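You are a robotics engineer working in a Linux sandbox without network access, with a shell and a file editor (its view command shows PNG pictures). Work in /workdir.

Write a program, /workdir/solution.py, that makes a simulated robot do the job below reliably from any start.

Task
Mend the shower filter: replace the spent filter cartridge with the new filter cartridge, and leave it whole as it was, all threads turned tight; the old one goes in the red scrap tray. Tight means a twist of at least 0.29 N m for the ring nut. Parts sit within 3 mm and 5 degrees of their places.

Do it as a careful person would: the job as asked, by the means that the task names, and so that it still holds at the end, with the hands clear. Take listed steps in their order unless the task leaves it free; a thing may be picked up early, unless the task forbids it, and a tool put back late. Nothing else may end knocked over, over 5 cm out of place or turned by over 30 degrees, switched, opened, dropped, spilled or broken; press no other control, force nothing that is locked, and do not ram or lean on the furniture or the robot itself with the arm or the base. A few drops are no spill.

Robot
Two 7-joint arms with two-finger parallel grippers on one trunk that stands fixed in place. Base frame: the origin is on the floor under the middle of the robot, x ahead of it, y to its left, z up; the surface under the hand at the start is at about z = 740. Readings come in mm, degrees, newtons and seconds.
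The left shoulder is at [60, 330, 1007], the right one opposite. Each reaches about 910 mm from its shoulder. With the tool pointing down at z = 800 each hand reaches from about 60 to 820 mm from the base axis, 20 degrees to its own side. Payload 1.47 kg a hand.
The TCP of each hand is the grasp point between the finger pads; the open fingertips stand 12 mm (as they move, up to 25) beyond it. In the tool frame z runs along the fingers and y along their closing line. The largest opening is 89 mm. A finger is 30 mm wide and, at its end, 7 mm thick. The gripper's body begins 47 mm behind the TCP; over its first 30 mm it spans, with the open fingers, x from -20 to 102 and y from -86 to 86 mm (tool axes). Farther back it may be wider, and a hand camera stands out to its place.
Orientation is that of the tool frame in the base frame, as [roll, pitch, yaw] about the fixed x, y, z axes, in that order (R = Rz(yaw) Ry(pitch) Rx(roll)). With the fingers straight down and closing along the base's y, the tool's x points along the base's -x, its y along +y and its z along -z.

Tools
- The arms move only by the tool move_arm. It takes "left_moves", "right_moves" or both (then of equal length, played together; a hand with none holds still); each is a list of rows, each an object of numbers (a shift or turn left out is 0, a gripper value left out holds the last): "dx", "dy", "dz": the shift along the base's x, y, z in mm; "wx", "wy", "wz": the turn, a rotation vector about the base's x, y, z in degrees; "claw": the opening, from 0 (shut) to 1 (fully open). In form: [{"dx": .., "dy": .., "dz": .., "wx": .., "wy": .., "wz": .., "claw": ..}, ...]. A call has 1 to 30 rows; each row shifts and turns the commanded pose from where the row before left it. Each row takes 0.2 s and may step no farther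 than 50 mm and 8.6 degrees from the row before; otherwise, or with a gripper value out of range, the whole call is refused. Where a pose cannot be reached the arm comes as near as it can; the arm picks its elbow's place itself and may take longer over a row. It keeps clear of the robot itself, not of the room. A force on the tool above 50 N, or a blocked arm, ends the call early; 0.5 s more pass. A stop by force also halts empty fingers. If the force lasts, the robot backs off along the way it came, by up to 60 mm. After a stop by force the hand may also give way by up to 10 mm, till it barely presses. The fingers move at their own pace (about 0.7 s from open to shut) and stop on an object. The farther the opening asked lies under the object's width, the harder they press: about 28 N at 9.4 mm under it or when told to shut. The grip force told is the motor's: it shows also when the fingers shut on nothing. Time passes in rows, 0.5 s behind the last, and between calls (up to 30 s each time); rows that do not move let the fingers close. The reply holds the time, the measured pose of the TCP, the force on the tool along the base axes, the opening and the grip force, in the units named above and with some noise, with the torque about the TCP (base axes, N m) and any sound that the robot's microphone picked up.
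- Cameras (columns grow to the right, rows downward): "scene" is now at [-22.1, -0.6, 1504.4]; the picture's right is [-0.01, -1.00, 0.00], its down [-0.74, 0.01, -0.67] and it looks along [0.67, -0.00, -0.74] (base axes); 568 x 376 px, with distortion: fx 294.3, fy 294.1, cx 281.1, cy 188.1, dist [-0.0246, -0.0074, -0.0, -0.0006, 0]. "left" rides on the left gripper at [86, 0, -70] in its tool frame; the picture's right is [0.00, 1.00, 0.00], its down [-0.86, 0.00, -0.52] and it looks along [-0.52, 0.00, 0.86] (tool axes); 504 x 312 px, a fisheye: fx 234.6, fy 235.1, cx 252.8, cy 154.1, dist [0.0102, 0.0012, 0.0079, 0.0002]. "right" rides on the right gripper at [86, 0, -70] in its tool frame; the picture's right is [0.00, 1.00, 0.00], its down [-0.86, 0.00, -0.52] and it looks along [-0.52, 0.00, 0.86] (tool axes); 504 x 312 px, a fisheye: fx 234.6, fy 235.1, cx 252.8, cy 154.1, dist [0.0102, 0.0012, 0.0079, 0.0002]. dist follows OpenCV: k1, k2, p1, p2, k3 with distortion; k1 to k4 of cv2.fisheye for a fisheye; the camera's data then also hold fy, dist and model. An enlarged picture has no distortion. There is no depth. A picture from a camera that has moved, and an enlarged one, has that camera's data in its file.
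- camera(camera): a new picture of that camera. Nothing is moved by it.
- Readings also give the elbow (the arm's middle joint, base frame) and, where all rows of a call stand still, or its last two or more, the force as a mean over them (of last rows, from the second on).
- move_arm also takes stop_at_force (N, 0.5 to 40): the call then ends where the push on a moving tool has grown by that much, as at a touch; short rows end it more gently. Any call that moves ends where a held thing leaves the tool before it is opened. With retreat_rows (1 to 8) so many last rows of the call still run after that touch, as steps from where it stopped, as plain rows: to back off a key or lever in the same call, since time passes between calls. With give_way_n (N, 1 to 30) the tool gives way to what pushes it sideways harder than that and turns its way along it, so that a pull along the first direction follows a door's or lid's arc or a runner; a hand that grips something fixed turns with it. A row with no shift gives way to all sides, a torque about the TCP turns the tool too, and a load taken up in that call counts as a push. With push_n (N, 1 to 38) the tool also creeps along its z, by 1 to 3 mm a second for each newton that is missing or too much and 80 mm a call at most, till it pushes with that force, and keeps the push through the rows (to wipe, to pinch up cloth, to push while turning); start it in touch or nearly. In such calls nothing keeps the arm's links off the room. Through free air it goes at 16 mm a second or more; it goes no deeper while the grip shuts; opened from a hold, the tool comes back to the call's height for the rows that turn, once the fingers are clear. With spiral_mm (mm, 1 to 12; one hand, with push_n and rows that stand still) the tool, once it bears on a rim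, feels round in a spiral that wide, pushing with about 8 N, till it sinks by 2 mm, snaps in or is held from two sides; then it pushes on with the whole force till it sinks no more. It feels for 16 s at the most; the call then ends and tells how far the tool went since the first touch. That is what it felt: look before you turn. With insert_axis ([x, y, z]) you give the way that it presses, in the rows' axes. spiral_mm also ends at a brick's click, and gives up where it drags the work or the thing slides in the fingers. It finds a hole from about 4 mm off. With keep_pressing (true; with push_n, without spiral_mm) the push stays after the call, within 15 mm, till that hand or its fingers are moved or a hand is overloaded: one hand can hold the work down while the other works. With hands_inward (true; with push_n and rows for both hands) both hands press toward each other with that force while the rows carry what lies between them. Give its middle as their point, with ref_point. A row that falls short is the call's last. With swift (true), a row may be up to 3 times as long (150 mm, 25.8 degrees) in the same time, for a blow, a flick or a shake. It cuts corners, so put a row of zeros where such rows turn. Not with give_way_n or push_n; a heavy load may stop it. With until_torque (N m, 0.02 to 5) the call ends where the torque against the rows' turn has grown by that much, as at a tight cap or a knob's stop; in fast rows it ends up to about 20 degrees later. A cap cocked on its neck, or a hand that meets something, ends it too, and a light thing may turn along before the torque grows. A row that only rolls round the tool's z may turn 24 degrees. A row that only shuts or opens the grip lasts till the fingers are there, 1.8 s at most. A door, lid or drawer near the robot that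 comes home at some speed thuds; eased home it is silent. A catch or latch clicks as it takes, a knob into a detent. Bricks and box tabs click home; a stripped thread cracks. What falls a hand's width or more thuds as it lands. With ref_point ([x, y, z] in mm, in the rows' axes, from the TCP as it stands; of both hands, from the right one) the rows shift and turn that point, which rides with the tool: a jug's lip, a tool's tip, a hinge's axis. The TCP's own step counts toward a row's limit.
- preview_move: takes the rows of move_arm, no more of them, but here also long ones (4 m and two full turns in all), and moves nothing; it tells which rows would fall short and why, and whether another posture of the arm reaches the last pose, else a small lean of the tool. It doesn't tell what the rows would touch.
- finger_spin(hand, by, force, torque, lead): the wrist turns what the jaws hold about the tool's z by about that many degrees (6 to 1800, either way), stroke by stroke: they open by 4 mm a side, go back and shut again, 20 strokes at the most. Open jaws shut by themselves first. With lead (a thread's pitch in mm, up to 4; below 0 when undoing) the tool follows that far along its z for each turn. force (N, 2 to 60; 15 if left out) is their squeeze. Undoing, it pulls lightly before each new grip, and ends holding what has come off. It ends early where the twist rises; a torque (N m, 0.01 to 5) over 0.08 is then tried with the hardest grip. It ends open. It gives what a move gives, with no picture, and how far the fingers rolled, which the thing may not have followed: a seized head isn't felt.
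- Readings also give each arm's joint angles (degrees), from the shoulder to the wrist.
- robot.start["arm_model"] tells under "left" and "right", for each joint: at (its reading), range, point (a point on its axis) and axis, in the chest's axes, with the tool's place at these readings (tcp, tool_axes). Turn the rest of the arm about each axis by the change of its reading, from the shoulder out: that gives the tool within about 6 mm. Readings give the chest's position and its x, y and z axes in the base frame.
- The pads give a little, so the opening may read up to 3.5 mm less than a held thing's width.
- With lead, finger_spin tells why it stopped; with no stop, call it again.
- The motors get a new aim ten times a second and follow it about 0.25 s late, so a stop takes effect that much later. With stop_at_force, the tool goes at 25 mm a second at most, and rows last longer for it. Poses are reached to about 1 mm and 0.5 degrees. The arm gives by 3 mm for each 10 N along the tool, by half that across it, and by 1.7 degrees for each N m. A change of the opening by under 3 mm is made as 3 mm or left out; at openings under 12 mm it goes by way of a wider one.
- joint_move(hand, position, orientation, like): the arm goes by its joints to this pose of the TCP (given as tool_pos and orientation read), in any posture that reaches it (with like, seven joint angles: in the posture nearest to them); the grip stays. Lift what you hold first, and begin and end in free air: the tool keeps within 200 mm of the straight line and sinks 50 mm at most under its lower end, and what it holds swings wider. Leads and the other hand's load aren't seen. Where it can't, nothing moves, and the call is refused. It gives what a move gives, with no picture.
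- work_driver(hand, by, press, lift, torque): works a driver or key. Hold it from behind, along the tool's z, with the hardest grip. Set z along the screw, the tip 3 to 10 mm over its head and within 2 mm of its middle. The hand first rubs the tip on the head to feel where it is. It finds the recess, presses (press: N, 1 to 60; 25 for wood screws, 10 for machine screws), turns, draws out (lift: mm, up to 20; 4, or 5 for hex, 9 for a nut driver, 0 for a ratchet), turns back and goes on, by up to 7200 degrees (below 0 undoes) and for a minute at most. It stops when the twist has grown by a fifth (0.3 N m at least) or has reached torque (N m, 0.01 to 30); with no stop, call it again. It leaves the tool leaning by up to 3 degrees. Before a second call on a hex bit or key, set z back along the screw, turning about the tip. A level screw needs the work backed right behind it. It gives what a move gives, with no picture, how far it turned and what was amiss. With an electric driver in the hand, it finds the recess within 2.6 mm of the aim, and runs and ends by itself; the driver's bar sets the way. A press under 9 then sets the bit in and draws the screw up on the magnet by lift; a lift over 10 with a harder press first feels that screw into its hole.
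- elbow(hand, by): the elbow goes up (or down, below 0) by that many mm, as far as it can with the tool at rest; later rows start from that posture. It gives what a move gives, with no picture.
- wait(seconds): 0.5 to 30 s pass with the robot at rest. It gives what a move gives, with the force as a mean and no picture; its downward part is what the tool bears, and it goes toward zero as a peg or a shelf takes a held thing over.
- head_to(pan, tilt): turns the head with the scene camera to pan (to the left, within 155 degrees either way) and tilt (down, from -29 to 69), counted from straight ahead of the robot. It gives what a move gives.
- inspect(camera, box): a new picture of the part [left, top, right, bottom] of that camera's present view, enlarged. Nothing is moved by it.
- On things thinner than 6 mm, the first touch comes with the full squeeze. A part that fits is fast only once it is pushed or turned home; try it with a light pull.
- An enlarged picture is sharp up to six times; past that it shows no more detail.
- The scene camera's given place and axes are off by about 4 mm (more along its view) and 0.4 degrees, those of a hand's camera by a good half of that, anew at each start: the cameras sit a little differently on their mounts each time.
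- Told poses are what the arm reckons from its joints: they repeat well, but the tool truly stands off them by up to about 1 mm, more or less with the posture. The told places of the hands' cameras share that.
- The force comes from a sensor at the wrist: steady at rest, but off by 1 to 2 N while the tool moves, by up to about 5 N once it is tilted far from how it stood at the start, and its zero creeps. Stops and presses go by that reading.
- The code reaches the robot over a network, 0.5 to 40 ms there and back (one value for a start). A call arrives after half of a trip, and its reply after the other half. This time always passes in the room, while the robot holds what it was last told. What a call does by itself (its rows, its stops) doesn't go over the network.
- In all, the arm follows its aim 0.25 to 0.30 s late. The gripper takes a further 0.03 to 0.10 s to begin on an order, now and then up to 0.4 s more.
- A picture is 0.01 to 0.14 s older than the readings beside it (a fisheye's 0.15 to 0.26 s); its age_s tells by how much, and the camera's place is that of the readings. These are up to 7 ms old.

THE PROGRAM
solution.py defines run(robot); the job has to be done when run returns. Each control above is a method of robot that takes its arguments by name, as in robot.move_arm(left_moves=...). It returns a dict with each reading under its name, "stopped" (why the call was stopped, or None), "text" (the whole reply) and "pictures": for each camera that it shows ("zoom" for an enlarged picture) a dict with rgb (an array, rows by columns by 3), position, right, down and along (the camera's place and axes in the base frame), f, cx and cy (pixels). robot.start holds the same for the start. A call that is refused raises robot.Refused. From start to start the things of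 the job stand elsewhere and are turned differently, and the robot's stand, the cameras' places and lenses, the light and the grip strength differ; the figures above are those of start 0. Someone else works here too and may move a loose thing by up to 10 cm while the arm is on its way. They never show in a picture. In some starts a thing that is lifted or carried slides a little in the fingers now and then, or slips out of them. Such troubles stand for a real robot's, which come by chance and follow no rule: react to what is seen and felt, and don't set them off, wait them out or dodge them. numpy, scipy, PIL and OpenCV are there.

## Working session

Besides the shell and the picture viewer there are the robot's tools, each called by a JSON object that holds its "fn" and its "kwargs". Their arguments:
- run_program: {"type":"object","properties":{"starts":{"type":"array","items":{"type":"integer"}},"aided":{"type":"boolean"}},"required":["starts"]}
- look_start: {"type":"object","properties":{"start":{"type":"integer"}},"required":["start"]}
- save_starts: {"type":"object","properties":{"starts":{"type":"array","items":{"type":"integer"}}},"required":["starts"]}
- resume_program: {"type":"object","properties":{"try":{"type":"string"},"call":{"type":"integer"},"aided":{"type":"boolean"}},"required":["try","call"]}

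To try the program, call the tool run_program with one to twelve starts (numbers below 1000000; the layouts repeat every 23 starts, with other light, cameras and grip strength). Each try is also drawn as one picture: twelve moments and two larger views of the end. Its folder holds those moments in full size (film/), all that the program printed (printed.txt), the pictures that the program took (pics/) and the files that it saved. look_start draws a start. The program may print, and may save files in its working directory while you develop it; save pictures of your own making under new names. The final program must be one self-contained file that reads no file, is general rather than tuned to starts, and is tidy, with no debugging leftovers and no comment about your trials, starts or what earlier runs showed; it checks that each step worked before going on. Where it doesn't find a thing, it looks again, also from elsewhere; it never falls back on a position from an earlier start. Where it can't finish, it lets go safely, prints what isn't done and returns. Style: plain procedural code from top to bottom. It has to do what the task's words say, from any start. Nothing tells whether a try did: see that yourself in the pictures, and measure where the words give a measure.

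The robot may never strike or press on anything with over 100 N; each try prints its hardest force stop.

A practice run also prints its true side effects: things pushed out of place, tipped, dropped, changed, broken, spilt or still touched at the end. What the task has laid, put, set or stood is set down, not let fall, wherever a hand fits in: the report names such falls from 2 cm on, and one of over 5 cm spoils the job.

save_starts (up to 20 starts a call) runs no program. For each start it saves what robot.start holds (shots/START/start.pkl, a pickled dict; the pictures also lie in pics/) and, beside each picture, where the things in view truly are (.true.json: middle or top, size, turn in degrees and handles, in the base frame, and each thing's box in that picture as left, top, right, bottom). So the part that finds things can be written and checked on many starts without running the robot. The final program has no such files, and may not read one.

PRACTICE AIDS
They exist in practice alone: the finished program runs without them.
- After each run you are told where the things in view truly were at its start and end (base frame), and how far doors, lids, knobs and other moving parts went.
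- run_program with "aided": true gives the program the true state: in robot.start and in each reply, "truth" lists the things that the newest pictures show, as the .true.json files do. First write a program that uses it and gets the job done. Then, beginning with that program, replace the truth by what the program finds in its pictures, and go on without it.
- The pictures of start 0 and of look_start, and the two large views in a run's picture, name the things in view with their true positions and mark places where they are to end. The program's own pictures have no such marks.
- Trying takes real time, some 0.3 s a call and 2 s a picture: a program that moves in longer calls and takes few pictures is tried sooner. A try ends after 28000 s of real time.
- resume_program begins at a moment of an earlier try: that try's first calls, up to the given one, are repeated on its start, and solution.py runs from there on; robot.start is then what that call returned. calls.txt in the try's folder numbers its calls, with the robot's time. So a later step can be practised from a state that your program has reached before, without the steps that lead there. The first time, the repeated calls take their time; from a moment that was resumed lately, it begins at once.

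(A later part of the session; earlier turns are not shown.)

```bash
cd /workdir && n=$(grep -n "pick_up.*dome" runs/039_start29/log.txt | sed -n 2p | cut -d: -f1); sed -n "1,24p;$n,$((n+48))p" runs/039_start29/log.txt | grep -v "ident old\|   tray" | cut -c1-200
```

```text
rough filter [633.  93. 740.]
   #3 s strainer seen 0.88 [654.9  96.4 849.6] tilt 0.0 moved [21.9  3.4 -5.4] | true [658.0, 100.0, 862.0] tilt 0 err [-3.1 -3.6 -5.4]
   #4 r strainer seen 0.90 [660.8  98.8 854.1] tilt 0.0 moved [27.8  5.8 -0.9] | true [658.0, 100.0, 862.0] tilt 0 err [ 2.8 -1.2 -0.9]
   #5 r strainer seen 0.94 [660.1  97.5 853.8] tilt 0.0 moved [-0.7 -1.2 -0.3] | true [658.0, 100.0, 862.0] tilt 0 err [ 2.1 -2.5 -1.2]
   #6 l strainer seen 0.96 [662.  100.1 854.4] tilt 0.0 moved [1.9 2.6 0.5] | true [658.0, 100.0, 862.0] tilt 0 err [ 4.   0.1 -0.6]
   #7 l strainer seen 0.85 [661.1 101.1 853.2] tilt 0.0 moved [-0.9  1.  -1.2] | true [658.0, 100.0, 862.0] tilt 0 err [ 3.1  1.1 -1.8]
   #8 l strainer seen 0.94 [660.5 103.2 853.8] tilt 0.0 moved [-0.6  2.1  0.6] | true [658.0, 100.0, 862.0] tilt 0 err [ 2.5  3.2 -1.2]
   #9 l strainer seen 0.97 [661.5 101.4 854. ] tilt 0.0 moved [ 1.  -1.8  0.2] | true [658.0, 100.0, 862.0] tilt 0 err [ 3.5  1.4 -1. ]
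filter [658.5 100.4 740. ] errors [ 2.1  0.5 -2.6] [ 1.   2.2 -2.1] [4.2 4.1 4.9]
== stock call 21 t=37 tight
   #12 s ident new at [500.   0. 762.] seen 0.05 [517.8 -81.1 758.1] tilt 92 head 120 | true [548.0, -92.0, 776.0] tilt 0 err [-48.2  42.  -19. ]
   #13 s ident new at [659. 100. 829.] seen 0.15 [786.3  92.3 755.9] tilt 85 head -102 | true [548.0, -92.0, 776.0] tilt 0 err [230.9 149.2 -17.1]
   #14 s ident new at [582. -99. 762.] seen 0.69 [549.8 -92.5 740. ] tilt 0 head 76 | true [548.0, -92.0, 776.0] tilt 0 err [ 1.8 -0.4 -0. ]
unscrew t=42 left 2 72
   #15 l nut seen 0.49 [657.9 100.7 784.1] tilt 0.0 moved [-0.6  0.2 -0.4] | true [658.0, 101.0, 793.0] tilt 0 err [-0.1 -0.3  0.1]
== stock call 220 t=394 free
   #18 s ident new at [550. -92. 776.] seen 0.70 [549.7 -92.5 740. ] tilt 0 head 76 | true [548.0, -92.0, 776.0] tilt 0 err [ 1.7 -0.5 -0. ]
pick_up t=400 dome left [651.3  97.5 851.1  22.   35. ] twist 43 hold 54
   #19 l dome seen 0.73 [658.1 100.5 786.1] tilt 0.0 moved [-0.4  0.1  0.1] | true [658.0, 100.0, 832.0] tilt 0 err [0.1 0.5 0.6]
   #20 l dome seen 0.75 [658.6 100.5 785.7] tilt 0.0 moved [ 0.5 -0.  -0.4] | true [658.0, 100.0, 832.0] tilt 0 err [0.6 0.5 0.2]
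   #21 l dome seen 0.66 [658.7 100.8 899.2] tilt 0.3 moved [-0.2 -0.1  0.3] | true [658.0, 100.0, 946.0] tilt 0 err [ 0.8  0.5 -0.3]
   #22 l dome seen 0.81 [489.9 159.8 770.5] tilt 0.2 moved [-0.1 -0.1 -0.2] | true [490.0, 160.0, 817.0] tilt 0 err [-0.1 -0.  -0. ]
pick_up t=619 dome left [483.4 157.6 805.1  21.5  35. ] twist 44 hold 54
   #76 l dome seen 0.96 [490.5 160.5 739.6] tilt 0.1 moved [-0.2  0.1 -0.4] | true [490.0, 160.0, 786.0] tilt 0 err [0.5 0.6 0.1]
   #77 l dome seen 0.77 [490.3 160.9 739.6] tilt 0.1 moved [-0.2  0.4 -0.4] | true [490.0, 160.0, 786.0] tilt 0 err [0.3 1.  0.1]
   #78 l dome seen 0.79 [490.1 160.1 770.4] tilt 0.2 moved [-0.4 -0.3 -0. ] | true [490.0, 160.0, 817.0] tilt 0 err [ 0.2  0.2 -0.1]
   #79 l dome seen 0.66 [658.3 100.7 898.5] tilt 0.3 moved [ 0.5  0.1 -0.6] | true [658.0, 100.0, 945.0] tilt 0 err [ 0.4  0.4 -0.1]
lower t=645 [650.7  97.5 851.7  22.   35.1] twist 44 now [650.8  97.6 964.   22.2  35. ] held [31.  -0.2 58.6] True
let_go t=658 [651.2  97.1 851.6  21.7  35. ]
   #80 l dome seen 0.82 [658.8 100.3 785.3] tilt 0.1 moved [-0.1  0.4 -0.5] | true [658.0, 100.0, 832.0] tilt 0 err [ 0.9  0.3 -0.2]
== stock call 387 t=662 free
   #84 s ident strainer at [658. 100. 762.] seen 0.03 [641.1  72.9 740. ] tilt 0 head 137 | true [658.0, 100.0, 862.0] tilt 0 err [ -16.9  -27.1 -115. ]
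   #85 s ident strainer at [659. 100. 862.] seen 0.83 [658.9 100.3 855. ] tilt 0 head -70 | true [658.0, 100.0, 862.0] tilt 0 err [ 0.9  0.3 -0. ]
   #86 l strainer seen 0.90 [658.3 100.5 855.9] tilt 0.3 moved [0.4 0.6 0.7] | true [658.0, 100.0, 862.0] tilt 0 err [0.3 0.5 0.9]
   #87 s ident nut at [659. 100. 762.] seen 0.56 [665.6 100.7 776. ] tilt 0 head 27 | true [658.0, 100.0, 793.0] tilt 0 err [ 7.6  0.7 -8. ]
   #88 s ident nut at [659. 100. 785.] seen 0.54 [665.9 100.4 776. ] tilt 0 head 59 | true [658.0, 100.0, 793.0] tilt 0 err [ 7.9  0.4 -8. ]
   #89 s ident nut at [666.  99. 762.] seen 0.54 [665.5 100.6 776. ] tilt 0 head 65 | true [658.0, 100.0, 793.0] tilt 0 err [ 7.5  0.6 -8. ]
   #90 s ident nut at [1011.  597.  762.] seen 0.25 [1046.3  628.1  740. ] tilt 0 head -159 | true [658.0, 100.0, 793.0] tilt 0 err [388.3 528.1 -44. ]
   #91 s ident nut at [693. 135. 762.] seen 0.54 [665.5 100.7 776. ] tilt 0 head 56 | true [658.0, 100.0, 793.0] tilt 0 err [ 7.5  0.7 -8. ]
   #92 s ident nut at [702.  72. 762.] seen 0.55 [665.8 100.4 776. ] tilt 0 head 98 | true [658.0, 100.0, 793.0] tilt 0 err [ 7.8  0.4 -8. ]
   #93 s ident nut at [648. 141. 762.] seen 0.55 [665.5 100.7 776. ] tilt 0 head 75 | true [658.0, 100.0, 793.0] tilt 0 err [ 7.5  0.7 -8. ]
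   #94 l nut seen 0.51 [658.3 100.2 784.8] tilt 0.0 moved [-7.3 -0.5  8.8] | true [658.0, 100.0, 793.0] tilt 0 err [0.3 0.2 0.8]
screw_on t=690 left 2 72
      t=708 left [652.6, 96.9, 813.5] F [-1.7, -0.2, 1.0] ['stopped in row 16 (left hand): the torque grew by the amount asked; the commanded pose is now the measured one']
nip_up t=711 [658.3 100.2 784.6]
   twist -0.17 at 72.2
   twist -0.17 at 69.3
   twist -0.13 at 66.4
   twist -0.11 at 63.6
   twist -0.13 at 60.2
   twist -0.12 at 57.2
   twist -0.07 at 54.4
   twist -0.10 at 51.2
   twist -0.02 at 48.3
   twist -0.02 at 45.4
   twist -0.02 at 42.2
   twist 0.02 at 39.3
   twist 0.08 at 36.6
   twist 0.07 at 33.6
   twist 0.13 at 30.4
   twist 0.15 at 27.4
   twist 0.17 at 24.5
   twist 0.21 at 21.5
   twist 0.20 at 18.6
   twist 0.24 at 15.3
   twist 0.29 at 12.3
   twist 0.29 at 9.3
   twist 0.32 at 6.6
   twist 0.36 at 3.5
```

```bash
cd /workdir && n=$(grep -n "screw_on" runs/039_start29/log.txt | sed -n 1p | cut -d: -f1); sed -n "$((n+26)),$((n+330))p" runs/039_start29/log.txt | grep -v "ident \|   tray" | awk '/twist -?[0-9.]+ at/{printf "%s ", $2; next} {print}' | cut -c1-260 | head -70; grep -c screw_on runs/039_start29/log.txt; grep -i -c "crack\|click" runs/039_start29/log.txt
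```

```text
0.36    #95 l nut seen 0.50 [658.3 100.5 784.1] tilt 0.0 moved [ 0.   0.4 -0.5] | true [658.0, 100.0, 793.0] tilt 0 err [0.3 0.5 0.1]
== stock call 736 t=1035 tight
unscrew t=1040 left 2 72
   #99 l nut seen 0.50 [657.8  99.9 783.7] tilt 0.0 moved [-0.5 -0.6 -1. ] | true [658.0, 100.0, 793.0] tilt 0 err [-0.2 -0.1 -0.3]
== stock call 759 t=1074 free
screw_on t=1079 left 2 72
      t=1099 left [651.3, 96.4, 811.9] F [-2.3, -1.5, 1.2] ['stopped in row 16 (left hand): the torque grew by the amount asked; the commanded pose is now the measured one']
nip_up t=1102 [657.8  99.9 783.5]
-0.12 -0.16 -0.10 -0.10 -0.12 -0.10 -0.10 -0.08 -0.04 -0.06 -0.01 0.04 0.01 0.07 0.08 0.09 0.13 0.15 0.17 0.25 0.23 0.28 0.36 0.36    #103 l nut seen 0.51 [657.5 100.2 783.4] tilt 0.0 moved [-0.3  0.3 -0.1] | true [658.0, 100.0, 793.0] tilt 0 err [-0.5  0.2 -0
== stock call 1090 t=1420 tight
unscrew t=1425 left 2 72
   #107 l nut seen 0.50 [658.3 100.1 784.1] tilt 0.0 moved [ 0.8 -0.1  0.2] | true [658.0, 100.0, 793.0] tilt 0 err [0.3 0.1 0.1]
== stock call 1113 t=1459 free
screw_on t=1464 left 2 72
      t=1486 left [650.5, 99.1, 813.3] F [-2.7, -2.6, 1.6] ['stopped in row 24 (left hand): the torque grew by the amount asked; the commanded pose is now the measured one']
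nip_up t=1490 [658.3 100.1 783.9]
-0.23 -0.20 -0.18 -0.17 -0.17 -0.13 -0.14 -0.14 -0.13 -0.10 -0.07 -0.03 0.01 0.03 0.03 0.06 0.15 0.16 0.18 0.25 0.29 0.28 0.31 0.33    #111 l nut seen 0.51 [658.4 100.4 784.1] tilt 0.1 moved [0.2 0.2 0.2] | true [658.0, 100.0, 793.0] tilt 0 err [0.4 0.4 0.1]
== stock call 1444 t=1806 tight
unscrew t=1811 left 2 72
   #115 l nut seen 0.50 [658.3 100.2 783.8] tilt 0.1 moved [-0.1 -0.2 -1.4] | true [658.0, 100.0, 793.0] tilt 0 err [ 0.3  0.2 -0.2]
== stock call 1479 t=1868 free
screw_on t=1873 left 2 72
      t=1894 left [651.1, 97.0, 811.4] F [-4.7, -2.7, 0.9] ['stopped in row 20 (left hand): the torque grew by the amount asked; the commanded pose is now the measured one']
nip_up t=1897 [658.3 100.2 783.6]
-0.22 -0.25 -0.21 -0.19 -0.19 -0.13 -0.14 -0.19 -0.09 -0.07 -0.05 -0.01 0.01 0.01 0.04 0.14 0.15 0.19 0.23 0.23 0.30 0.29 0.30 0.36    #119 l nut seen 0.49 [658.3 100.4 783.8] tilt 0.1 moved [0.  0.3 0.2] | true [658.0, 100.0, 793.0] tilt 0 err [ 0.3  0.4 -0.2
== stock call 1810 t=2214 tight
unscrew t=2220 left 2 72
   #123 l nut seen 0.49 [658.6 100.5 783.9] tilt 0.1 moved [ 0.3  0.1 -0.7] | true [658.0, 100.0, 793.0] tilt 0 err [ 0.6  0.5 -0.1]
== stock call 1839 t=2267 free
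screw_on t=2272 left 2 72
      t=2293 left [650.8, 96.4, 811.8] F [-4.1, -2.8, 1.2] ['stopped in row 17 (left hand): the torque grew by the amount asked; the commanded pose is now the measured one']
nip_up t=2296 [658.6 100.5 783.7]
-0.27 -0.21 -0.19 -0.20 -0.18 -0.17 -0.12 -0.12 -0.03 -0.04 -0.04 0.00 0.06 0.06 0.12 0.13 0.17 0.23 0.28 0.32 0.34    #127 l nut seen 0.50 [658.3 100.3 783.6] tilt 0.1 moved [-0.4 -0.2 -0.1] | true [658.0, 100.0, 793.0] tilt 0 err [ 0.2  0.3 -0.4]
== stock call 2131 t=2575 tight
unscrew t=2579 left 2 72
   #131 l nut seen 0.49 [658.1 100.6 784.3] tilt 0.1 moved [-0.2  0.3  0.1] | true [658.0, 101.0, 793.0] tilt 0 err [ 0.1 -0.4  0.3]
== stock call 2154 t=2614 free
screw_on t=2618 left 2 72
      t=2639 left [651.0, 97.4, 812.5] F [-3.3, -1.3, 0.6] ['stopped in row 19 (left hand): the torque grew by the amount asked; the commanded pose is now the measured one']
nip_up t=2643 [658.1 100.6 784.1]
-0.20 -0.19 -0.17 -0.15 -0.14 -0.13 -0.09 -0.09 -0.04 -0.06 -0.03 -0.00 0.03 0.01 0.07 0.13 0.11 0.18 0.21 0.20 0.26 0.31 0.38 0.35    #135 l nut seen 0.51 [658.2 100.4 783.5] tilt 0.1 moved [ 0.1 -0.2 -0.6] | true [658.0, 100.0, 793.0] tilt 0 err [ 0.2  0.4 -
== stock call 2485 t=2959 tight
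unscrew t=2963 left 2 72
   #139 l nut seen 0.50 [657.8 100.2 784.8] tilt 0.1 moved [-0.4 -0.2  0.7] | true [658.0, 100.0, 793.0] tilt 0 err [-0.2  0.2  0.8]
== stock call 2508 t=2998 free
screw_on t=3002 left 2 72
      t=3020 left [653.2, 94.8, 813.4] F [-3.0, 0.4, 0.6] ['stopped in row 10 (left hand): the torque grew by the amount asked; the commanded pose is now the measured one']
nip_up t=3023 [657.8 100.2 784.7]
-0.16 -0.13 -0.21 -0.17 -0.21 -0.18 -0.14 -0.11 -0.08 -0.11 -0.08 -0.02 -0.01 0.03 0.05 0.10 0.13 0.19 0.20 0.22 0.25 0.27 0.26 0.33    #143 l nut seen 0.50 [658.9 100.3 783.8] tilt 0.1 moved [ 1.   0.  -0.9] | true [658.0, 100.0, 793.0] tilt 0 err [ 0.9  0.2 
== stock call 2839 t=3339 tight
unscrew t=3344 left 2 72
   #147 l nut seen 0.50 [658.5 100.  784. ] tilt 0.1 moved [-0.3 -0.3 -0.4] | true [658.0, 100.0, 793.0] tilt 0 err [ 0.5 -0.  -0. ]
== stock call 2862 t=3378 free
screw_on t=3383 left 2 72
      t=3404 left [651.1, 97.3, 812.3] F [-3.9, -1.5, 0.4] ['stopped in row 18 (left hand): the torque grew by the amount asked; the commanded pose is now the measured one']
nip_up t=3407 [658.5 100.  783.8]
-0.26 -0.21 -0.20 -0.18 -0.16 -0.14 -0.17 -0.14 -0.08 -0.03 -0.05 0.02 0.04 0.09 0.12 0.17 0.18 0.22 0.29 0.32 0.33 0.38    #151 l nut seen 0.50 [658.6 100.4 784. ] tilt 0.1 moved [0.1 0.5 0.2] | true [658.0, 100.0, 793.0] tilt 0 err [0.6 0.4 0. ]
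== stock call 3167 t=3697 tight
unscrew t=3703 left 2 72
   #155 l nut seen 0.52 [658.3 100.6 784.2] tilt 0.2 moved [-0.3  0.1 -0.4] | true [658.0, 100.0, 793.0] tilt 0 err [0.3 0.5 0.2]
== stock call 3190 t=3737 free
screw_on t=3742 left 2 72
      t=3762 left [650.8, 96.9, 812.4] F [-3.4, -3.2, -0.2] ['stopped in row 18 (left hand): the torque grew by the amount asked; the commanded pose is now the measured one']
nip_up t=3765 [658.3 100.6 784. ]
-0.22 -0.16 -0.20 -0.16 -0.18 -0.12 -0.10 -0.03 -0.03 0.01 -0.00 0.03 0.08 0.14 0.18 0.26 0.25 0.26 0.31 0.39 0.39 0.41    #159 l nut seen 0.50 [658.2 100.6 783.5] tilt 0.2 moved [-0.2  0.1 -0.5] | true [658.0, 100.0, 793.0] tilt 0 err [ 0.1  0.6 -0.5]
== stock call 3495 t=4055 tight
unscrew t=4060 left 2 72
   #163 l nut seen 0.49 [658.7 100.2 784.1] tilt 0.2 moved [ 0.5 -0.4 -0. ] | true [658.0, 100.0, 793.0] tilt 0 err [0.6 0.2 0.1]
== stock call 3518 t=4094 free
screw_on t=4099 left 2 72
32
0
```

View /workdir/runs/039_start29/film.png

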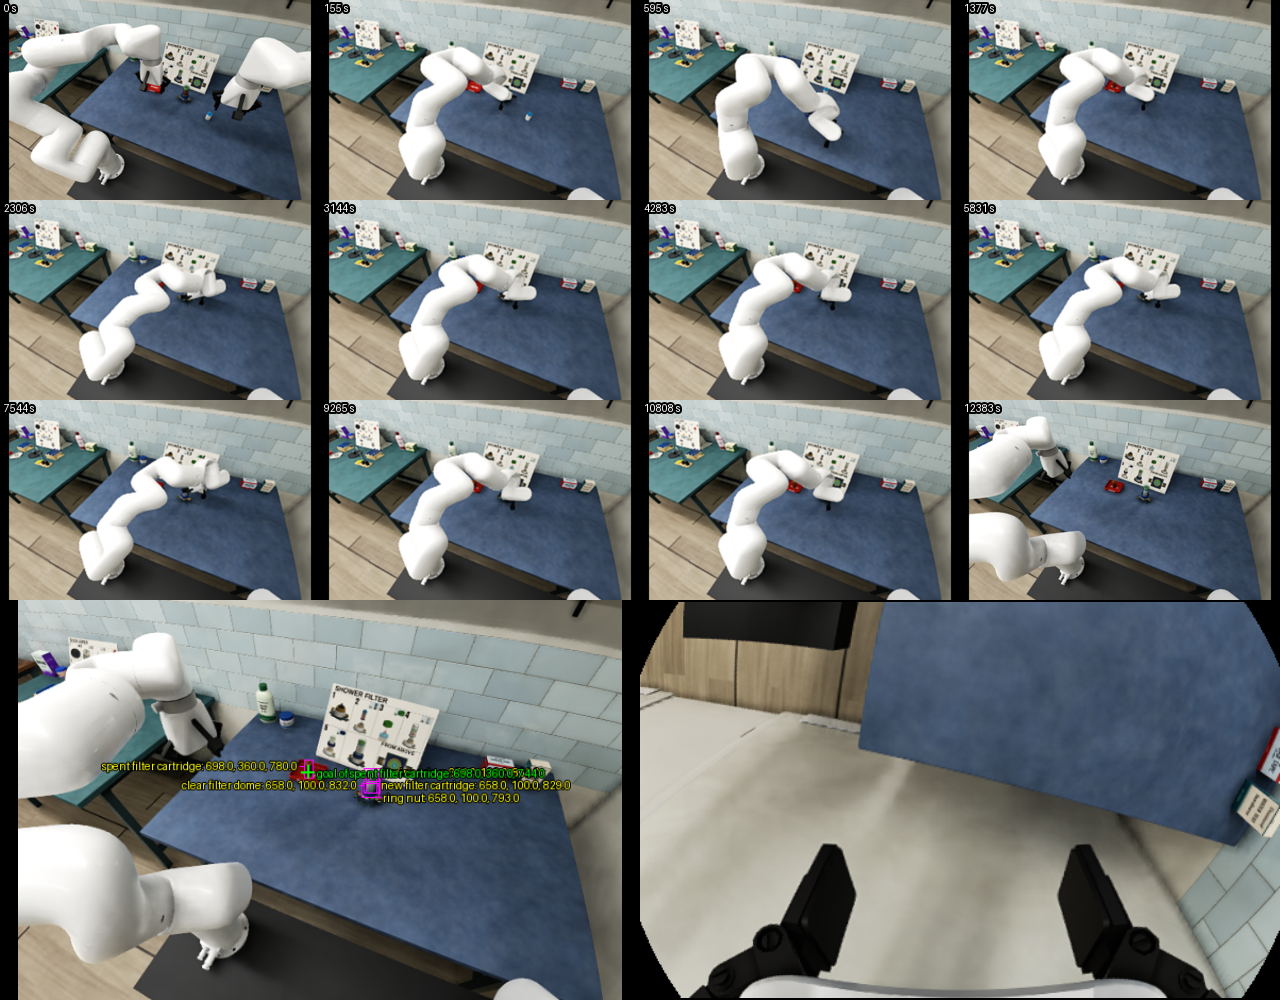

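```bash
cd /workdir && for d in runs/039_* runs/038_* runs/036_* runs/033_start{2,17,18,21} runs/028_*; do [ $d = runs/039_start29 ] && continue; echo -n "$(basename $d): "; awk '/^screw_on/{printf "[%s %s %s] ", $3,$4,$5} /torque grew/{match($0,/row [0-9]+/); printf "%s | ", substr($0,RSTART,RLENGTH)} /^   twist/{printf "%s ", $2}' $d/log.txt; echo; done
```

```text
039_start23: [right -72 -2] row 26 | -0.10 0.26 0.62 
039_start24: [right -68 2] row 7 | -0.12 0.54 
039_start25: [left 4 64] row 23 | 0.01 0.34 0.49 0.27 0.36 0.58 0.74 
039_start26: [right -72 -2] row 8 | 0.10 0.67 0.34 0.38 0.84 
039_start27: [left 2 72] row 22 | 0.19 0.30 0.49 0.37 0.32 0.32 0.92 
039_start28: 
039_start30: [right -73 -8] row 11 | 0.00 0.18 0.68 
039_start31: [left 2 72] row 23 | 0.03 0.37 0.17 0.09 0.26 0.51 0.40 0.23 0.68 
039_start32: [left 3 63] row 21 | 0.09 0.29 0.42 0.69 0.88 
039_start33: [right -72 -2] row 7 | -0.11 0.11 0.17 0.11 0.68 
039_start5: [right -59 6] row 18 | 0.06 0.54 0.52 0.51 0.44 0.57 0.77 
038_start7: [right -72 -7] row 14 | -0.09 0.23 -0.02 0.21 -0.18 0.29 0.48 0.28 -0.11 0.74 
036_start13: [right -59 6] row 14 | 0.04 0.60 0.51 0.82 
033_start2: [left 3 63] row 16 | 0.00 0.36 0.52 0.73 
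033_start17: [left -6 59] row 26 | 0.06 0.44 0.57 0.49 0.67 0.85 
033_start18: [left 2 72] row 22 | 0.04 0.50 0.71 
033_start21: [left -2 68] row 2 | 0.31 0.53 0.71 0.44 0.48 0.52 0.76 0.68 0.84 0.99 
028_start1: [right -68 2] row 6 | 0.09 0.25 0.31 0.18 0.63 0.65 0.74 
028_start17: 
028_start19: [right -72 -2] row 24 | 0.14 0.35 0.69 0.30 0.55 0.60 0.79 
028_start22: [right -72 -2] row 10 | -0.03 0.41 -0.09 0.30 0.46 0.35 0.67 
028_start4: [left 2 72] row 23 | -0.01 0.43 0.42 0.33 0.19 0.33 0.56 0.66 
028_start8: 
```

```bash
cd /workdir && wc -l src/*.py && cat src/a_head.py && cat src/c_motion.py
```

```text
  123 src/a_head.py
  220 src/b_vision.py
  359 src/c_motion.py
  241 src/d_look.py
  359 src/e_task.py
 1302 total
"""Replaces the cartridge of the shower filter, using the scene camera, the hand cameras and touch.

Lengths are in mm, angles in degrees. A pose of a hand is [x, y, z, heading, lean]: the fingers close
level and across the heading, and point down and, by the lean, along the heading.
A part is told by the middle of its foot and by its axis, which points from the foot to the top.
"""
import itertools

import cv2
import numpy as np
from scipy.spatial.transform import Rotation

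UP = np.array([0.0, 0.0, 1.0])
SIDE = {'left': 1, 'right': -1}
TABLE_GUESS = 740.0

# seat: the foot's height over the table in the whole filter; holds: where the pads may grip, over the foot.
PARTS = {
    'old': dict(label='spent cartridge', radius=16.0, height=72, seat=53, holds=(42, 25, 54)),
    'new': dict(label='new cartridge', radius=16.0, height=72, seat=53, holds=(42, 25, 54)),
    'strainer': dict(label='strainer ring', radius=16.5, height=14, seat=115, holds=(20.5, 7)),
    'dome': dict(label='clear dome', radius=21.5, height=93, seat=46, holds=(54, 36, 68)),
    'nut': dict(label='ring nut', radius=29.0, height=18, seat=36, holds=(20.5, 9)),
}
BUILD_ORDER = ['new', 'strainer', 'dome', 'nut']
PITCH = 1.4
THREAD_LENGTH = 8.5
NUT_WIDTH = 2 * PARTS['nut']['radius']
NUT_SAG = 12.0
TIGHT = 0.29
GAPE = 17.0


# ---------------------------------------------------------------- geometry

def unit(v):
    return v / np.maximum(np.linalg.norm(v, axis=-1, keepdims=True), 1e-9)


def ramp(x, low, high):
    return np.clip((x - low) / (high - low), 0, 1)


def wrap(angle):
    return (angle + 180) % 360 - 180


def level(heading):
    """The level direction of a heading."""
    a = np.radians(heading)
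    return np.stack([np.cos(a), np.sin(a), 0 * a], -1)


def heading_of(v):
    return np.degrees(np.arctan2(v[..., 1], v[..., 0]))


def tilt_of(axis):
    return np.degrees(np.arccos(np.clip(axis[2], -1, 1)))


def frame_of(axis):
    """A right-handed frame whose third column is the axis."""
    first = unit(np.cross([0, 1, 0] if abs(axis[2]) > 0.7 else UP, axis))
    return np.column_stack([first, np.cross(axis, first), axis])


def middle_of(name, foot, axis):
    return foot + axis * PARTS[name]['height'] / 2


def body_of(name, foot, axis):
    """Points on the mantle of a part."""
    part = PARTS[name]
    ring = part['radius'] * level(np.arange(0, 360, 30)) @ frame_of(axis).T
    return np.vstack([foot + ring + axis * z for z in np.linspace(0, part['height'], 2 + part['height'] // 30)])


def tool_axes(pose):
    return Rotation.from_euler('ZY', [pose[3], -pose[4]], degrees=True).as_matrix() * [-1, 1, -1]


def raised(pose, by):
    return pose + [0, 0, by, 0, 0]


def finger_tip(width):
    """How far the fingertips stand beyond the TCP at that opening."""
    return np.sqrt(55 ** 2 - (width / 2 - 9) ** 2) - 30


def hand_points(width):
    """Points on the fingers, palm, camera and wrist, in the tool frame."""
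    half, tip = width / 2, finger_tip(width)
    fingers = [(half, tip), (half + 7, tip), (half, tip - 25), (half + 14, tip - 25), (half + 42, tip - 52),
               (half + 42, -77)]
    points = [(x, side * y, z) for y, z in fingers for x in (-15, 0, 15) for side in (-1, 1)]
    points += [(x, y, -47) for x in (-20, 20) for y in (-40, -20, 0, 20, 40)]
    points += [(x, y, z) for x, z in ((60, -55), (97, -66), (102, -95)) for y in (-24, 0, 24)]
    points += [(x, y, z) for x, y, _ in 47 * level(np.arange(0, 360, 30)) for z in range(-90, -270, -25)]
    return np.array(points)


def shoulder(hand):
    return np.array([60.0, 330.0 * SIDE[hand], 1007.0])


def twist_of(hand, pose):
    """The heading against the line from the shoulder. The wrist can turn from just over 0 to just under 360."""
    return (SIDE[hand] * (pose[3] - heading_of(pose[:3] - shoulder(hand))) + 5) % 360 - 5


def twisted(hand, point, twist):
    """The heading that has that twist at that point."""
    return heading_of(point - shoulder(hand)) + SIDE[hand] * twist


def spare_reach(hand, pose):
    """How much farther the arm could stretch, at the pose or on the way up from it."""
    along = tool_axes(pose)[:, 2]
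    arms = pose[:3] - 247 * along - shoulder(hand) + np.outer([0, 120], UP)
    return 649 - np.hypot(arms @ along, np.linalg.norm(np.cross(arms, along), axis=1) - 76).max()


# ---------------------------------------------------------------- moving the hands

def read_frame(job, hand):
    """The measured place and axes of the tool."""
    reply = job['reply']
    axes = Rotation.from_euler('xyz', reply[hand + '_orientation'], degrees=True).as_matrix()
    return np.array(reply[hand + '_tool_pos'], float), axes


def read_pose(job, hand):
    place, axes = read_frame(job, hand)
    heading = heading_of(axes[:, 1]) - 90
    return np.r_[place, heading, np.degrees(np.arctan2(axes[:, 2] @ level(heading), -axes[2, 2]))]


def read_width(job, hand):
    return job['reply'][hand + '_gripper_width']


def held_pose(job):
    place, axes = read_frame(job, job['held']['hand'])
    return place + axes @ job['held']['foot'], axes @ job['held']['axis']


def lose_hold(job):
    """Notes where the load left the fingers. It counts as lost till it is seen."""
    foot, axis = held_pose(job)
    for name in [job['held']['name']] + ['nut'] * int(job['held']['rider']):
        job['parts'][name] = dict(at='lost', foot=foot, axis=axis)
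    job['held'] = None


def play(job, hand, rows, **stops):
    """Plays rows. Returns False if one of the given stops ended them, and raises at any other trouble."""
    for first in range(0, len(rows), 30):
        job['reply'] = job['robot'].move_arm(**{hand + '_moves': rows[first:first + 30]}, **stops)
        stopped, held = job['reply']['stopped'], job['held']
        if held and ('left the tool' in (stopped or '') or read_width(job, hand) < held['width'] - 6):
            lose_hold(job)
            raise RuntimeError(f"the {PARTS[held['name']]['label']} slipped out of the fingers")
        if stopped and stops:
            return False
        if stopped or 'out of reach' in job['reply']['text']:
            raise RuntimeError(f"the {hand} hand did not get there ({stopped or 'out of reach'})")
    return True


def follow(job, hand, poses, mm=25.0, degrees=7.0, **stops):
    """Moves through the poses in rows of at most so many mm and degrees."""
    place, axes = read_frame(job, hand)
    rows = []
    for pose in poses:
        shift = pose[:3] - place
        turn = Rotation.from_matrix(tool_axes(pose) @ axes.T).as_rotvec(degrees=True)
        count = int(max(np.linalg.norm(shift) / mm, np.linalg.norm(turn) / degrees)) + 1
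        rows += [dict(zip(('dx', 'dy', 'dz', 'wx', 'wy', 'wz'), (np.r_[shift, turn] / count).tolist()))] * count
        place, axes = pose[:3], tool_axes(pose)
    return play(job, hand, rows + [{'dz': 0}], **stops)


def set_jaws(job, hand, width):
    play(job, hand, [{'claw': float(np.clip(width / 89, 0, 1))}, {'dz': 0}])


def obstacles(job, without=None):
    """The filter, the parts and the tray's rim, as upright cylinders: x, y, radius and the height of the top."""
    x, y, table = job['filter']
    things = [(x, y, 29, table + 32), (x, y, 24.5, table + 46), (x, y, 17, table + 53), (x, y, 5, table + 65),
              (x, y, 52, table + 7)]
    for side in (-1, 1):
        things += [(x, y + side * 42, 17, table + 29), (x, y + side * 46, 24, table + 10)]
    for name, part in job['parts'].items():
        if name != without and part['at'] != 'lost':
            radius, top = PARTS[name]['radius'], body_of(name, part['foot'], part['axis'])[:, 2].max()
            if part['at'] != 'filter':
                radius += 5
            elif name in ('old', 'new'):
                things.append((*part['foot'][:2], 7, top))
                top -= 13
            for z in np.linspace(0, PARTS[name]['height'], 1 if tilt_of(part['axis']) < 5 else 4):
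                things.append((*(part['foot'] + part['axis'] * z)[:2], radius, top))
    return np.vstack([things, job['rim']])


def side_gaps(points, things):
    return np.linalg.norm(points[:, None, :2] - things[:, :2], axis=-1) - things[:, 2]


def gaps_to(job, points, things):
    """How near the points come to each of the things and to the clutter."""
    things = np.vstack([things, job['clutter']])
    return np.maximum(side_gaps(points, things), points[:, 2:] - things[:, 3]).min(0)


def load_points(held, sag):
    """Points on the held part and on the nut, if that rides on it and hangs so far below, in the tool frame."""
    body = body_of(held['name'], held['foot'], held['axis'])
    return np.vstack([body, body_of('nut', held['foot'] - sag * held['axis'], held['axis'])]) if held['rider'] else body


def carried_points(job, hand):
    """Points on the hand and on what it holds, in the tool frame."""
    points = hand_points(read_width(job, hand))
    return np.vstack([points, load_points(job['held'], NUT_SAG)]) if job['held'] else points


def safe_height(job, pose, points, things):
    """The TCP's height at which these points pass over everything. An empty hand stays above all loose parts."""
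    points = points @ tool_axes(pose).T + [pose[0], pose[1], 0]
    tops = np.where(side_gaps(points, things) < 14, things[:, 3], 0).max(1)
    return np.max(np.maximum(tops, job['filter'][2] + (0 if job['held'] else 92)) + 18 - points[:, 2])


def drawn_in(job, hand, pose):
    """The pose, drawn toward the shoulder till the hand is in reach, with room to rise, and clear of the clutter."""
    pose, points = pose.copy(), carried_points(job, hand) @ tool_axes(pose).T
    while spare_reach(hand, pose) < 8 or side_gaps(points + pose[:3], job['clutter']).min(initial=np.inf) < 15:
        pose[:3] -= 5 * unit(pose[:3] - shoulder(hand))
    return pose


def travel(job, hand, goal):
    """Takes the hand to the goal, or as low over it as is safe. A load is kept low over what it passes."""
    start = read_pose(job, hand)
    twists = twist_of(hand, start), twist_of(hand, goal)
    count = 2 + int(max(np.linalg.norm(goal[:2] - start[:2]) / 15, abs(twists[1] - twists[0]) / 5,
                        abs(goal[4] - start[4]) / 5))
    poses = np.linspace(start, goal, count)
    poses[:, 3] = twisted(hand, poses[:, :3], np.linspace(*twists, count))
    for pose in poses[1:-1]:
        pose[:] = drawn_in(job, hand, pose)
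    points, things = carried_points(job, hand), obstacles(job, job['held'] and job['held']['name'])
    needed = np.array([safe_height(job, pose, points, things) for pose in poses])
    steps = abs(np.subtract.outer(range(count), range(count)))
    heights = (needed - 22 * np.maximum(steps - 1, 0)).max(1)
    if job['held']:
        poses[:, 2] = heights
    else:
        poses[:, 2] = np.maximum(poses[:, 2], heights)
    if poses[0, 2] > start[2] + 3:
        follow(job, hand, poses[:1] if spare_reach(hand, start) > 0 else [drawn_in(job, hand, poses[0])], mm=20)
    follow(job, hand, [*poses[1:], np.r_[goal[:2], max(goal[2], needed[-1]), goal[3:]]], mm=30 if job['held'] else 45)


def go_to_station(job, hand, bearing, twist):
    """Draws the empty hand back and holds it high near its shoulder, with the elbow up and the wrist bent."""
    pose = read_pose(job, hand)
    out = (pose[:3] - shoulder(hand)) * [1, 1, 0]
    if np.linalg.norm(out) > 560 or pose[2] < 1000:
        travel(job, hand, np.r_[shoulder(hand) + unit(out) * min(500, np.linalg.norm(out)) + UP * 10, pose[3:]])
    pose = np.r_[shoulder(hand) + 330 * level(bearing) + UP * 55, bearing + SIDE[hand] * twist, 0]
    job['reply'] = job['robot'].joint_move(
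        hand=hand, position=pose[:3].tolist(), like=[float(-SIDE[hand] * bearing), -29, 0, 129, 0, 80, float(twist - 180)],
        orientation=Rotation.from_matrix(tool_axes(pose)).as_euler('xyz', degrees=True).tolist())


def park(job, hand):
    if hand not in job['parked']:
        go_to_station(job, hand, 30.0 * SIDE[hand], 45)
        job['parked'].add(hand)


def park_both(job):
    for hand in SIDE:
        park(job, hand)


def approach(job, hand, goal):
    """Brings the empty hand over the goal with the other one out of the way. Wide turns are made at a station."""
    park(job, 'left' if hand == 'right' else 'right')
    now, joints = read_pose(job, hand), job['reply'][hand + '_joint angles']
    if (hand in job['parked'] or abs(twist_of(hand, now) - twist_of(hand, goal)) > 100 or now[4] * goal[4] < -100
            or abs(joints[2]) > 20 or joints[5] < 3):
        go_to_station(job, hand, heading_of(goal[:3] - shoulder(hand)), twist_of(hand, goal))
        job['parked'].discard(hand)
    travel(job, hand, goal)


# ---------------------------------------------------------------- choosing grips

def strain(job, hand, pose, points, things):
    """How awkward a pose is for the arm and how close it comes to things; infinite where it will not do."""
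    twist = twist_of(hand, pose)
    outward, spare = abs(wrap(twist if pose[4] > 0 else twist - 180)), spare_reach(hand, pose)
    wrist_straight = outward < 19 and abs(pose[4]) + spare / 10 > 36
    if spare < 12 or abs(pose[4]) > 58 or not 10 < twist < 350 or wrist_straight:
        return np.inf
    points = points @ tool_axes(pose).T + pose[:3]
    gaps = gaps_to(job, points, things)
    if gaps.min() < 2.5 or points[:, 2].min() < job['filter'][2] + 1:
        return np.inf
    crowding = np.sum(ramp(np.sort(gaps)[:4], 22, 0) ** 2)
    return (25 * crowding + 25 * ramp(spare, 70, 0) + 8 * ramp(outward, 35, 10) + abs(wrap(twist - 45)) / 15
            + job['dice'].uniform(0, 6 * job['setbacks']))


def grip_width(name, hold):
    """A part is held across its axis, so far over its foot, or by its ends where the hold is None."""
    return PARTS[name]['height'] if hold is None else 2 * PARTS[name]['radius']


def jaw_points(width):
    return np.vstack([hand_points(width + GAPE), hand_points(width)])


def grip_pose(name, part, heading, lean, hold):
    """The pose at which the pads close on the part, with their corners over its underside. A part that stands on
    its head is taken a little short, so that the corners also clear the side it is laid on."""
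    if hold is None:
        point = middle_of(name, part['foot'], part['axis']) - (PARTS[name]['radius'] - 7) * level(heading)
    else:
        point = part['foot'] + part['axis'] * hold - 3 * np.sign(lean) * level(heading) * (part['axis'][2] < -0.9)
    pose = np.r_[point, heading, lean]
    axes = tool_axes(pose)
    underside = body_of(name, part['foot'], part['axis'])[:, 2].min()
    pose[2] = max(pose[2], underside + 2.8 + 10 * abs(axes[2, 2]) + 15 * abs(axes[2, 0]))
    pose[:3] -= axes[:, 2] * (finger_tip(grip_width(name, hold)) - 10)
    return pose


def nut_rides(job):
    """Whether the nut is round the dome, so that it comes along on the dome's flange."""
    dome, nut = job['parts']['dome'], job['parts']['nut']
    off = middle_of('nut', nut['foot'], nut['axis']) - middle_of('dome', dome['foot'], dome['axis'])
    return abs(off @ dome['axis']) < 54 and np.linalg.norm(np.cross(off, dome['axis'])) < 12


def with_rider(job, name):
    return ['dome', 'nut'] if name == 'dome' and nut_rides(job) else [name]


def in_tool(job, name, hold, place, axes):
    """The part as a tool at that place and with those axes would hold it. The pads centre it and square it up."""
    part = job['parts'][name]
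    middle = (middle_of(name, part['foot'], part['axis']) - place) @ axes * [1, 0, 1]
    axis = unit(part['axis'] @ axes * ([0, 1, 0] if hold is None else [1, 0, 1]))
    return dict(name=name, foot=middle - axis * PARTS[name]['height'] / 2, axis=axis, by_ends=hold is None,
                width=grip_width(name, hold), rider=len(with_rider(job, name)) > 1)


def grips(job, hand, name):
    """The ways for this hand to take the part, as (cost, pose, hold), best first."""
    part, things, holds = job['parts'][name], obstacles(job, name), PARTS[name]['holds']
    along, standing = heading_of(part['axis']), abs(part['axis'][2]) > 0.985
    if standing:
        headings = twisted(hand, part['foot'], np.r_[23:114:10, 247:338:10])
        leans = (45, 35, 25, 10) if part['axis'][2] > 0 else (45, 40, -45)
    else:
        headings, leans = (along, along + 180), (-50, -45, -38, -25, -12, 0, 12, 25, 38, 45, 50)
    ways = [(hold, headings, leans, 12 * rank) for rank, hold in enumerate(holds)]
    if abs(part['axis'][2]) < 0.3:
        ways += [(hold, along + np.array([-15, 15, 165, 195]), leans, 70) for hold in holds]
        if PARTS[name]['height'] < 80:
            ways += [(None, (along - 90 + skew, along + 90 + skew), (25, 10, 40, 0), 100 + 3 * abs(skew))
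                     for skew in (0, -11, 11)]
    found = []
    for hold, headings, leans, extra in ways:
        points = jaw_points(grip_width(name, hold))
        for heading, lean in itertools.product(headings, leans):
            pose = grip_pose(name, part, heading, lean, hold)
            cost = strain(job, hand, pose, points, things) + extra + standing * abs(abs(lean) - 37) / 2
            if np.isfinite(cost):
                found.append((cost, pose, hold))
    return sorted(found, key=lambda option: option[0])


def is_raised(job, place):
    return place[2] > job['filter'][2] + 20


def lay_pose(held, place, heading, pitch):
    """The pose at which the held part rests on place, with its axis pitched that far from upright along the heading."""
    lean = 20 if held['by_ends'] else wrap(np.degrees(np.arctan2(-held['axis'][0], -held['axis'][2])) - pitch)
    pose = np.r_[place, heading, lean]
    body = load_points(held, 0) @ tool_axes(pose).T
    pose[:3] -= [*body[:, :2].mean(0), body[:, 2].min()]
    return pose


def lay_options(job, hand, held, start, places):
    """The ways to set the held part down from the pose start, as (cost, pose, place, pitch), best first.
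    Off the filter, one that is hard to right may be laid down: across the arm's line, where it is easy to take."""
    things, points = obstacles(job, held['name']), jaw_points(held['width'])
    found = []
    for (place, extra), pitch in itertools.product(places, (0, 90, -90)):
        twists = np.arange(23, 114, 10)
        if (is_raised(job, place) if pitch else held['by_ends']):
            continue
        if pitch and len(places) > 1:
            twists = twists[:2] if held['by_ends'] else twists[6:9]
        for twist in twists if twist_of(hand, start) < 180 else 360 - twists:
            pose = lay_pose(held, place, twisted(hand, place, twist), pitch)
            way = np.linalg.norm(pose[:2] - start[:2]) / 15 + abs(twist_of(hand, pose) - twist_of(hand, start)) / 20
            cost = strain(job, hand, pose, points, things) + extra + way + abs(pitch)
            if np.isfinite(cost):
                found.append((cost, pose, place, pitch))
    return sorted(found, key=lambda option: option[0])


def plan_move(job, name, places):
    """The best hand, grip pose and hold for bringing the part to one of the places; None if there is none."""
    best, lowest = None, np.inf
    for hand in SIDE:
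        tried = set()
        for cost, pose, hold in grips(job, hand, name):
            kind = pose[4], hold, twist_of(hand, pose) < 180
            cost += 10 * (hand != job['main'])
            if kind not in tried and cost < lowest:
                tried.add(kind)
                held = in_tool(job, name, hold, pose[:3], tool_axes(pose))
                lays = lay_options(job, hand, held, pose, places)
                if lays and cost + lays[0][0] < lowest:
                    best, lowest = (hand, pose, hold), cost + lays[0][0]
    return best


def free_spots(job, name):
    """A few places on the table with room around them and in reach of both hands, as (place, cost)."""
    spots = np.array([(x, y, job['filter'][2]) for x in range(430, 660, 20) for y in range(-300, 301, 20)], float)
    room = side_gaps(spots, np.vstack([obstacles(job, name), job['clutter']])).min(1)
    from_filter = np.linalg.norm(spots - job['filter'], axis=1)
    from_arms = np.max([np.linalg.norm((spots - shoulder(hand))[:, :2], axis=1) for hand in SIDE], 0)
    costs = 60 * ramp(room, 120, 50) + from_filter / 20 + 30 * ramp(from_arms, 680, 800)
    costs[(room < 55) | (from_filter < 175)] = np.inf
    chosen = []
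    while len(chosen) < 6 and np.isfinite(costs.min()):
        chosen.append((spots[costs.argmin()], costs.min()))
        costs[np.linalg.norm(spots - chosen[-1][0], axis=1) < 60] = np.inf
    return chosen



def plan_shove(job, name):
    """How shut fingers can best shove a part toward the open table: the hand, its first and its last pose; or None."""
    part, others, everything = job['parts'][name], obstacles(job, name), obstacles(job)
    body, points = body_of(name, part['foot'], part['axis']), hand_points(0)
    middle, core = body.mean(0), part['foot'] + np.outer(np.linspace(0, PARTS[name]['height'], 7), part['axis'])
    toward = unit([500, middle[1] / 2, middle[2]] - middle)
    best, lowest = None, np.inf
    for way in level(heading_of(part['axis']) + np.arange(0, 360, 30)):
        gaps = [gaps_to(job, core + along * way, others).min() - PARTS[name]['radius'] for along in range(0, 26, 5)]
        jam = max(min(gaps[0], 0) - min(gaps), 0)
        if jam > 6 or way @ toward < -0.5:
            continue
        for hand, twist, lean, gap, aside in itertools.product(
                SIDE, range(23, 340, 35), (10, 25, 45), (20, 35, 50), (0, -8, 8, -16, 16)):
            tip = middle + way * (np.min((body - middle) @ way) - gap) + aside * np.cross(way, UP)
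            first = np.r_[tip, twisted(hand, tip, twist), lean]
            first[:3] -= tool_axes(first)[:, 2] * finger_tip(0)
            first[2] = job['filter'][2] + 10 - np.min(points @ tool_axes(first)[2])
            last = first + [*way * (gap + 30), 0, 0]
            cost = lean + gap + 3 * abs(aside) + 30 * jam - 150 * way @ toward
            cost += strain(job, hand, first, points, everything)
            if cost < lowest:
                cost += np.mean([strain(job, hand, pose, points, others) for pose in np.linspace(first, last, 5)[1:]])
            if cost < lowest:
                best, lowest = (hand, first, last), cost
    return best
```

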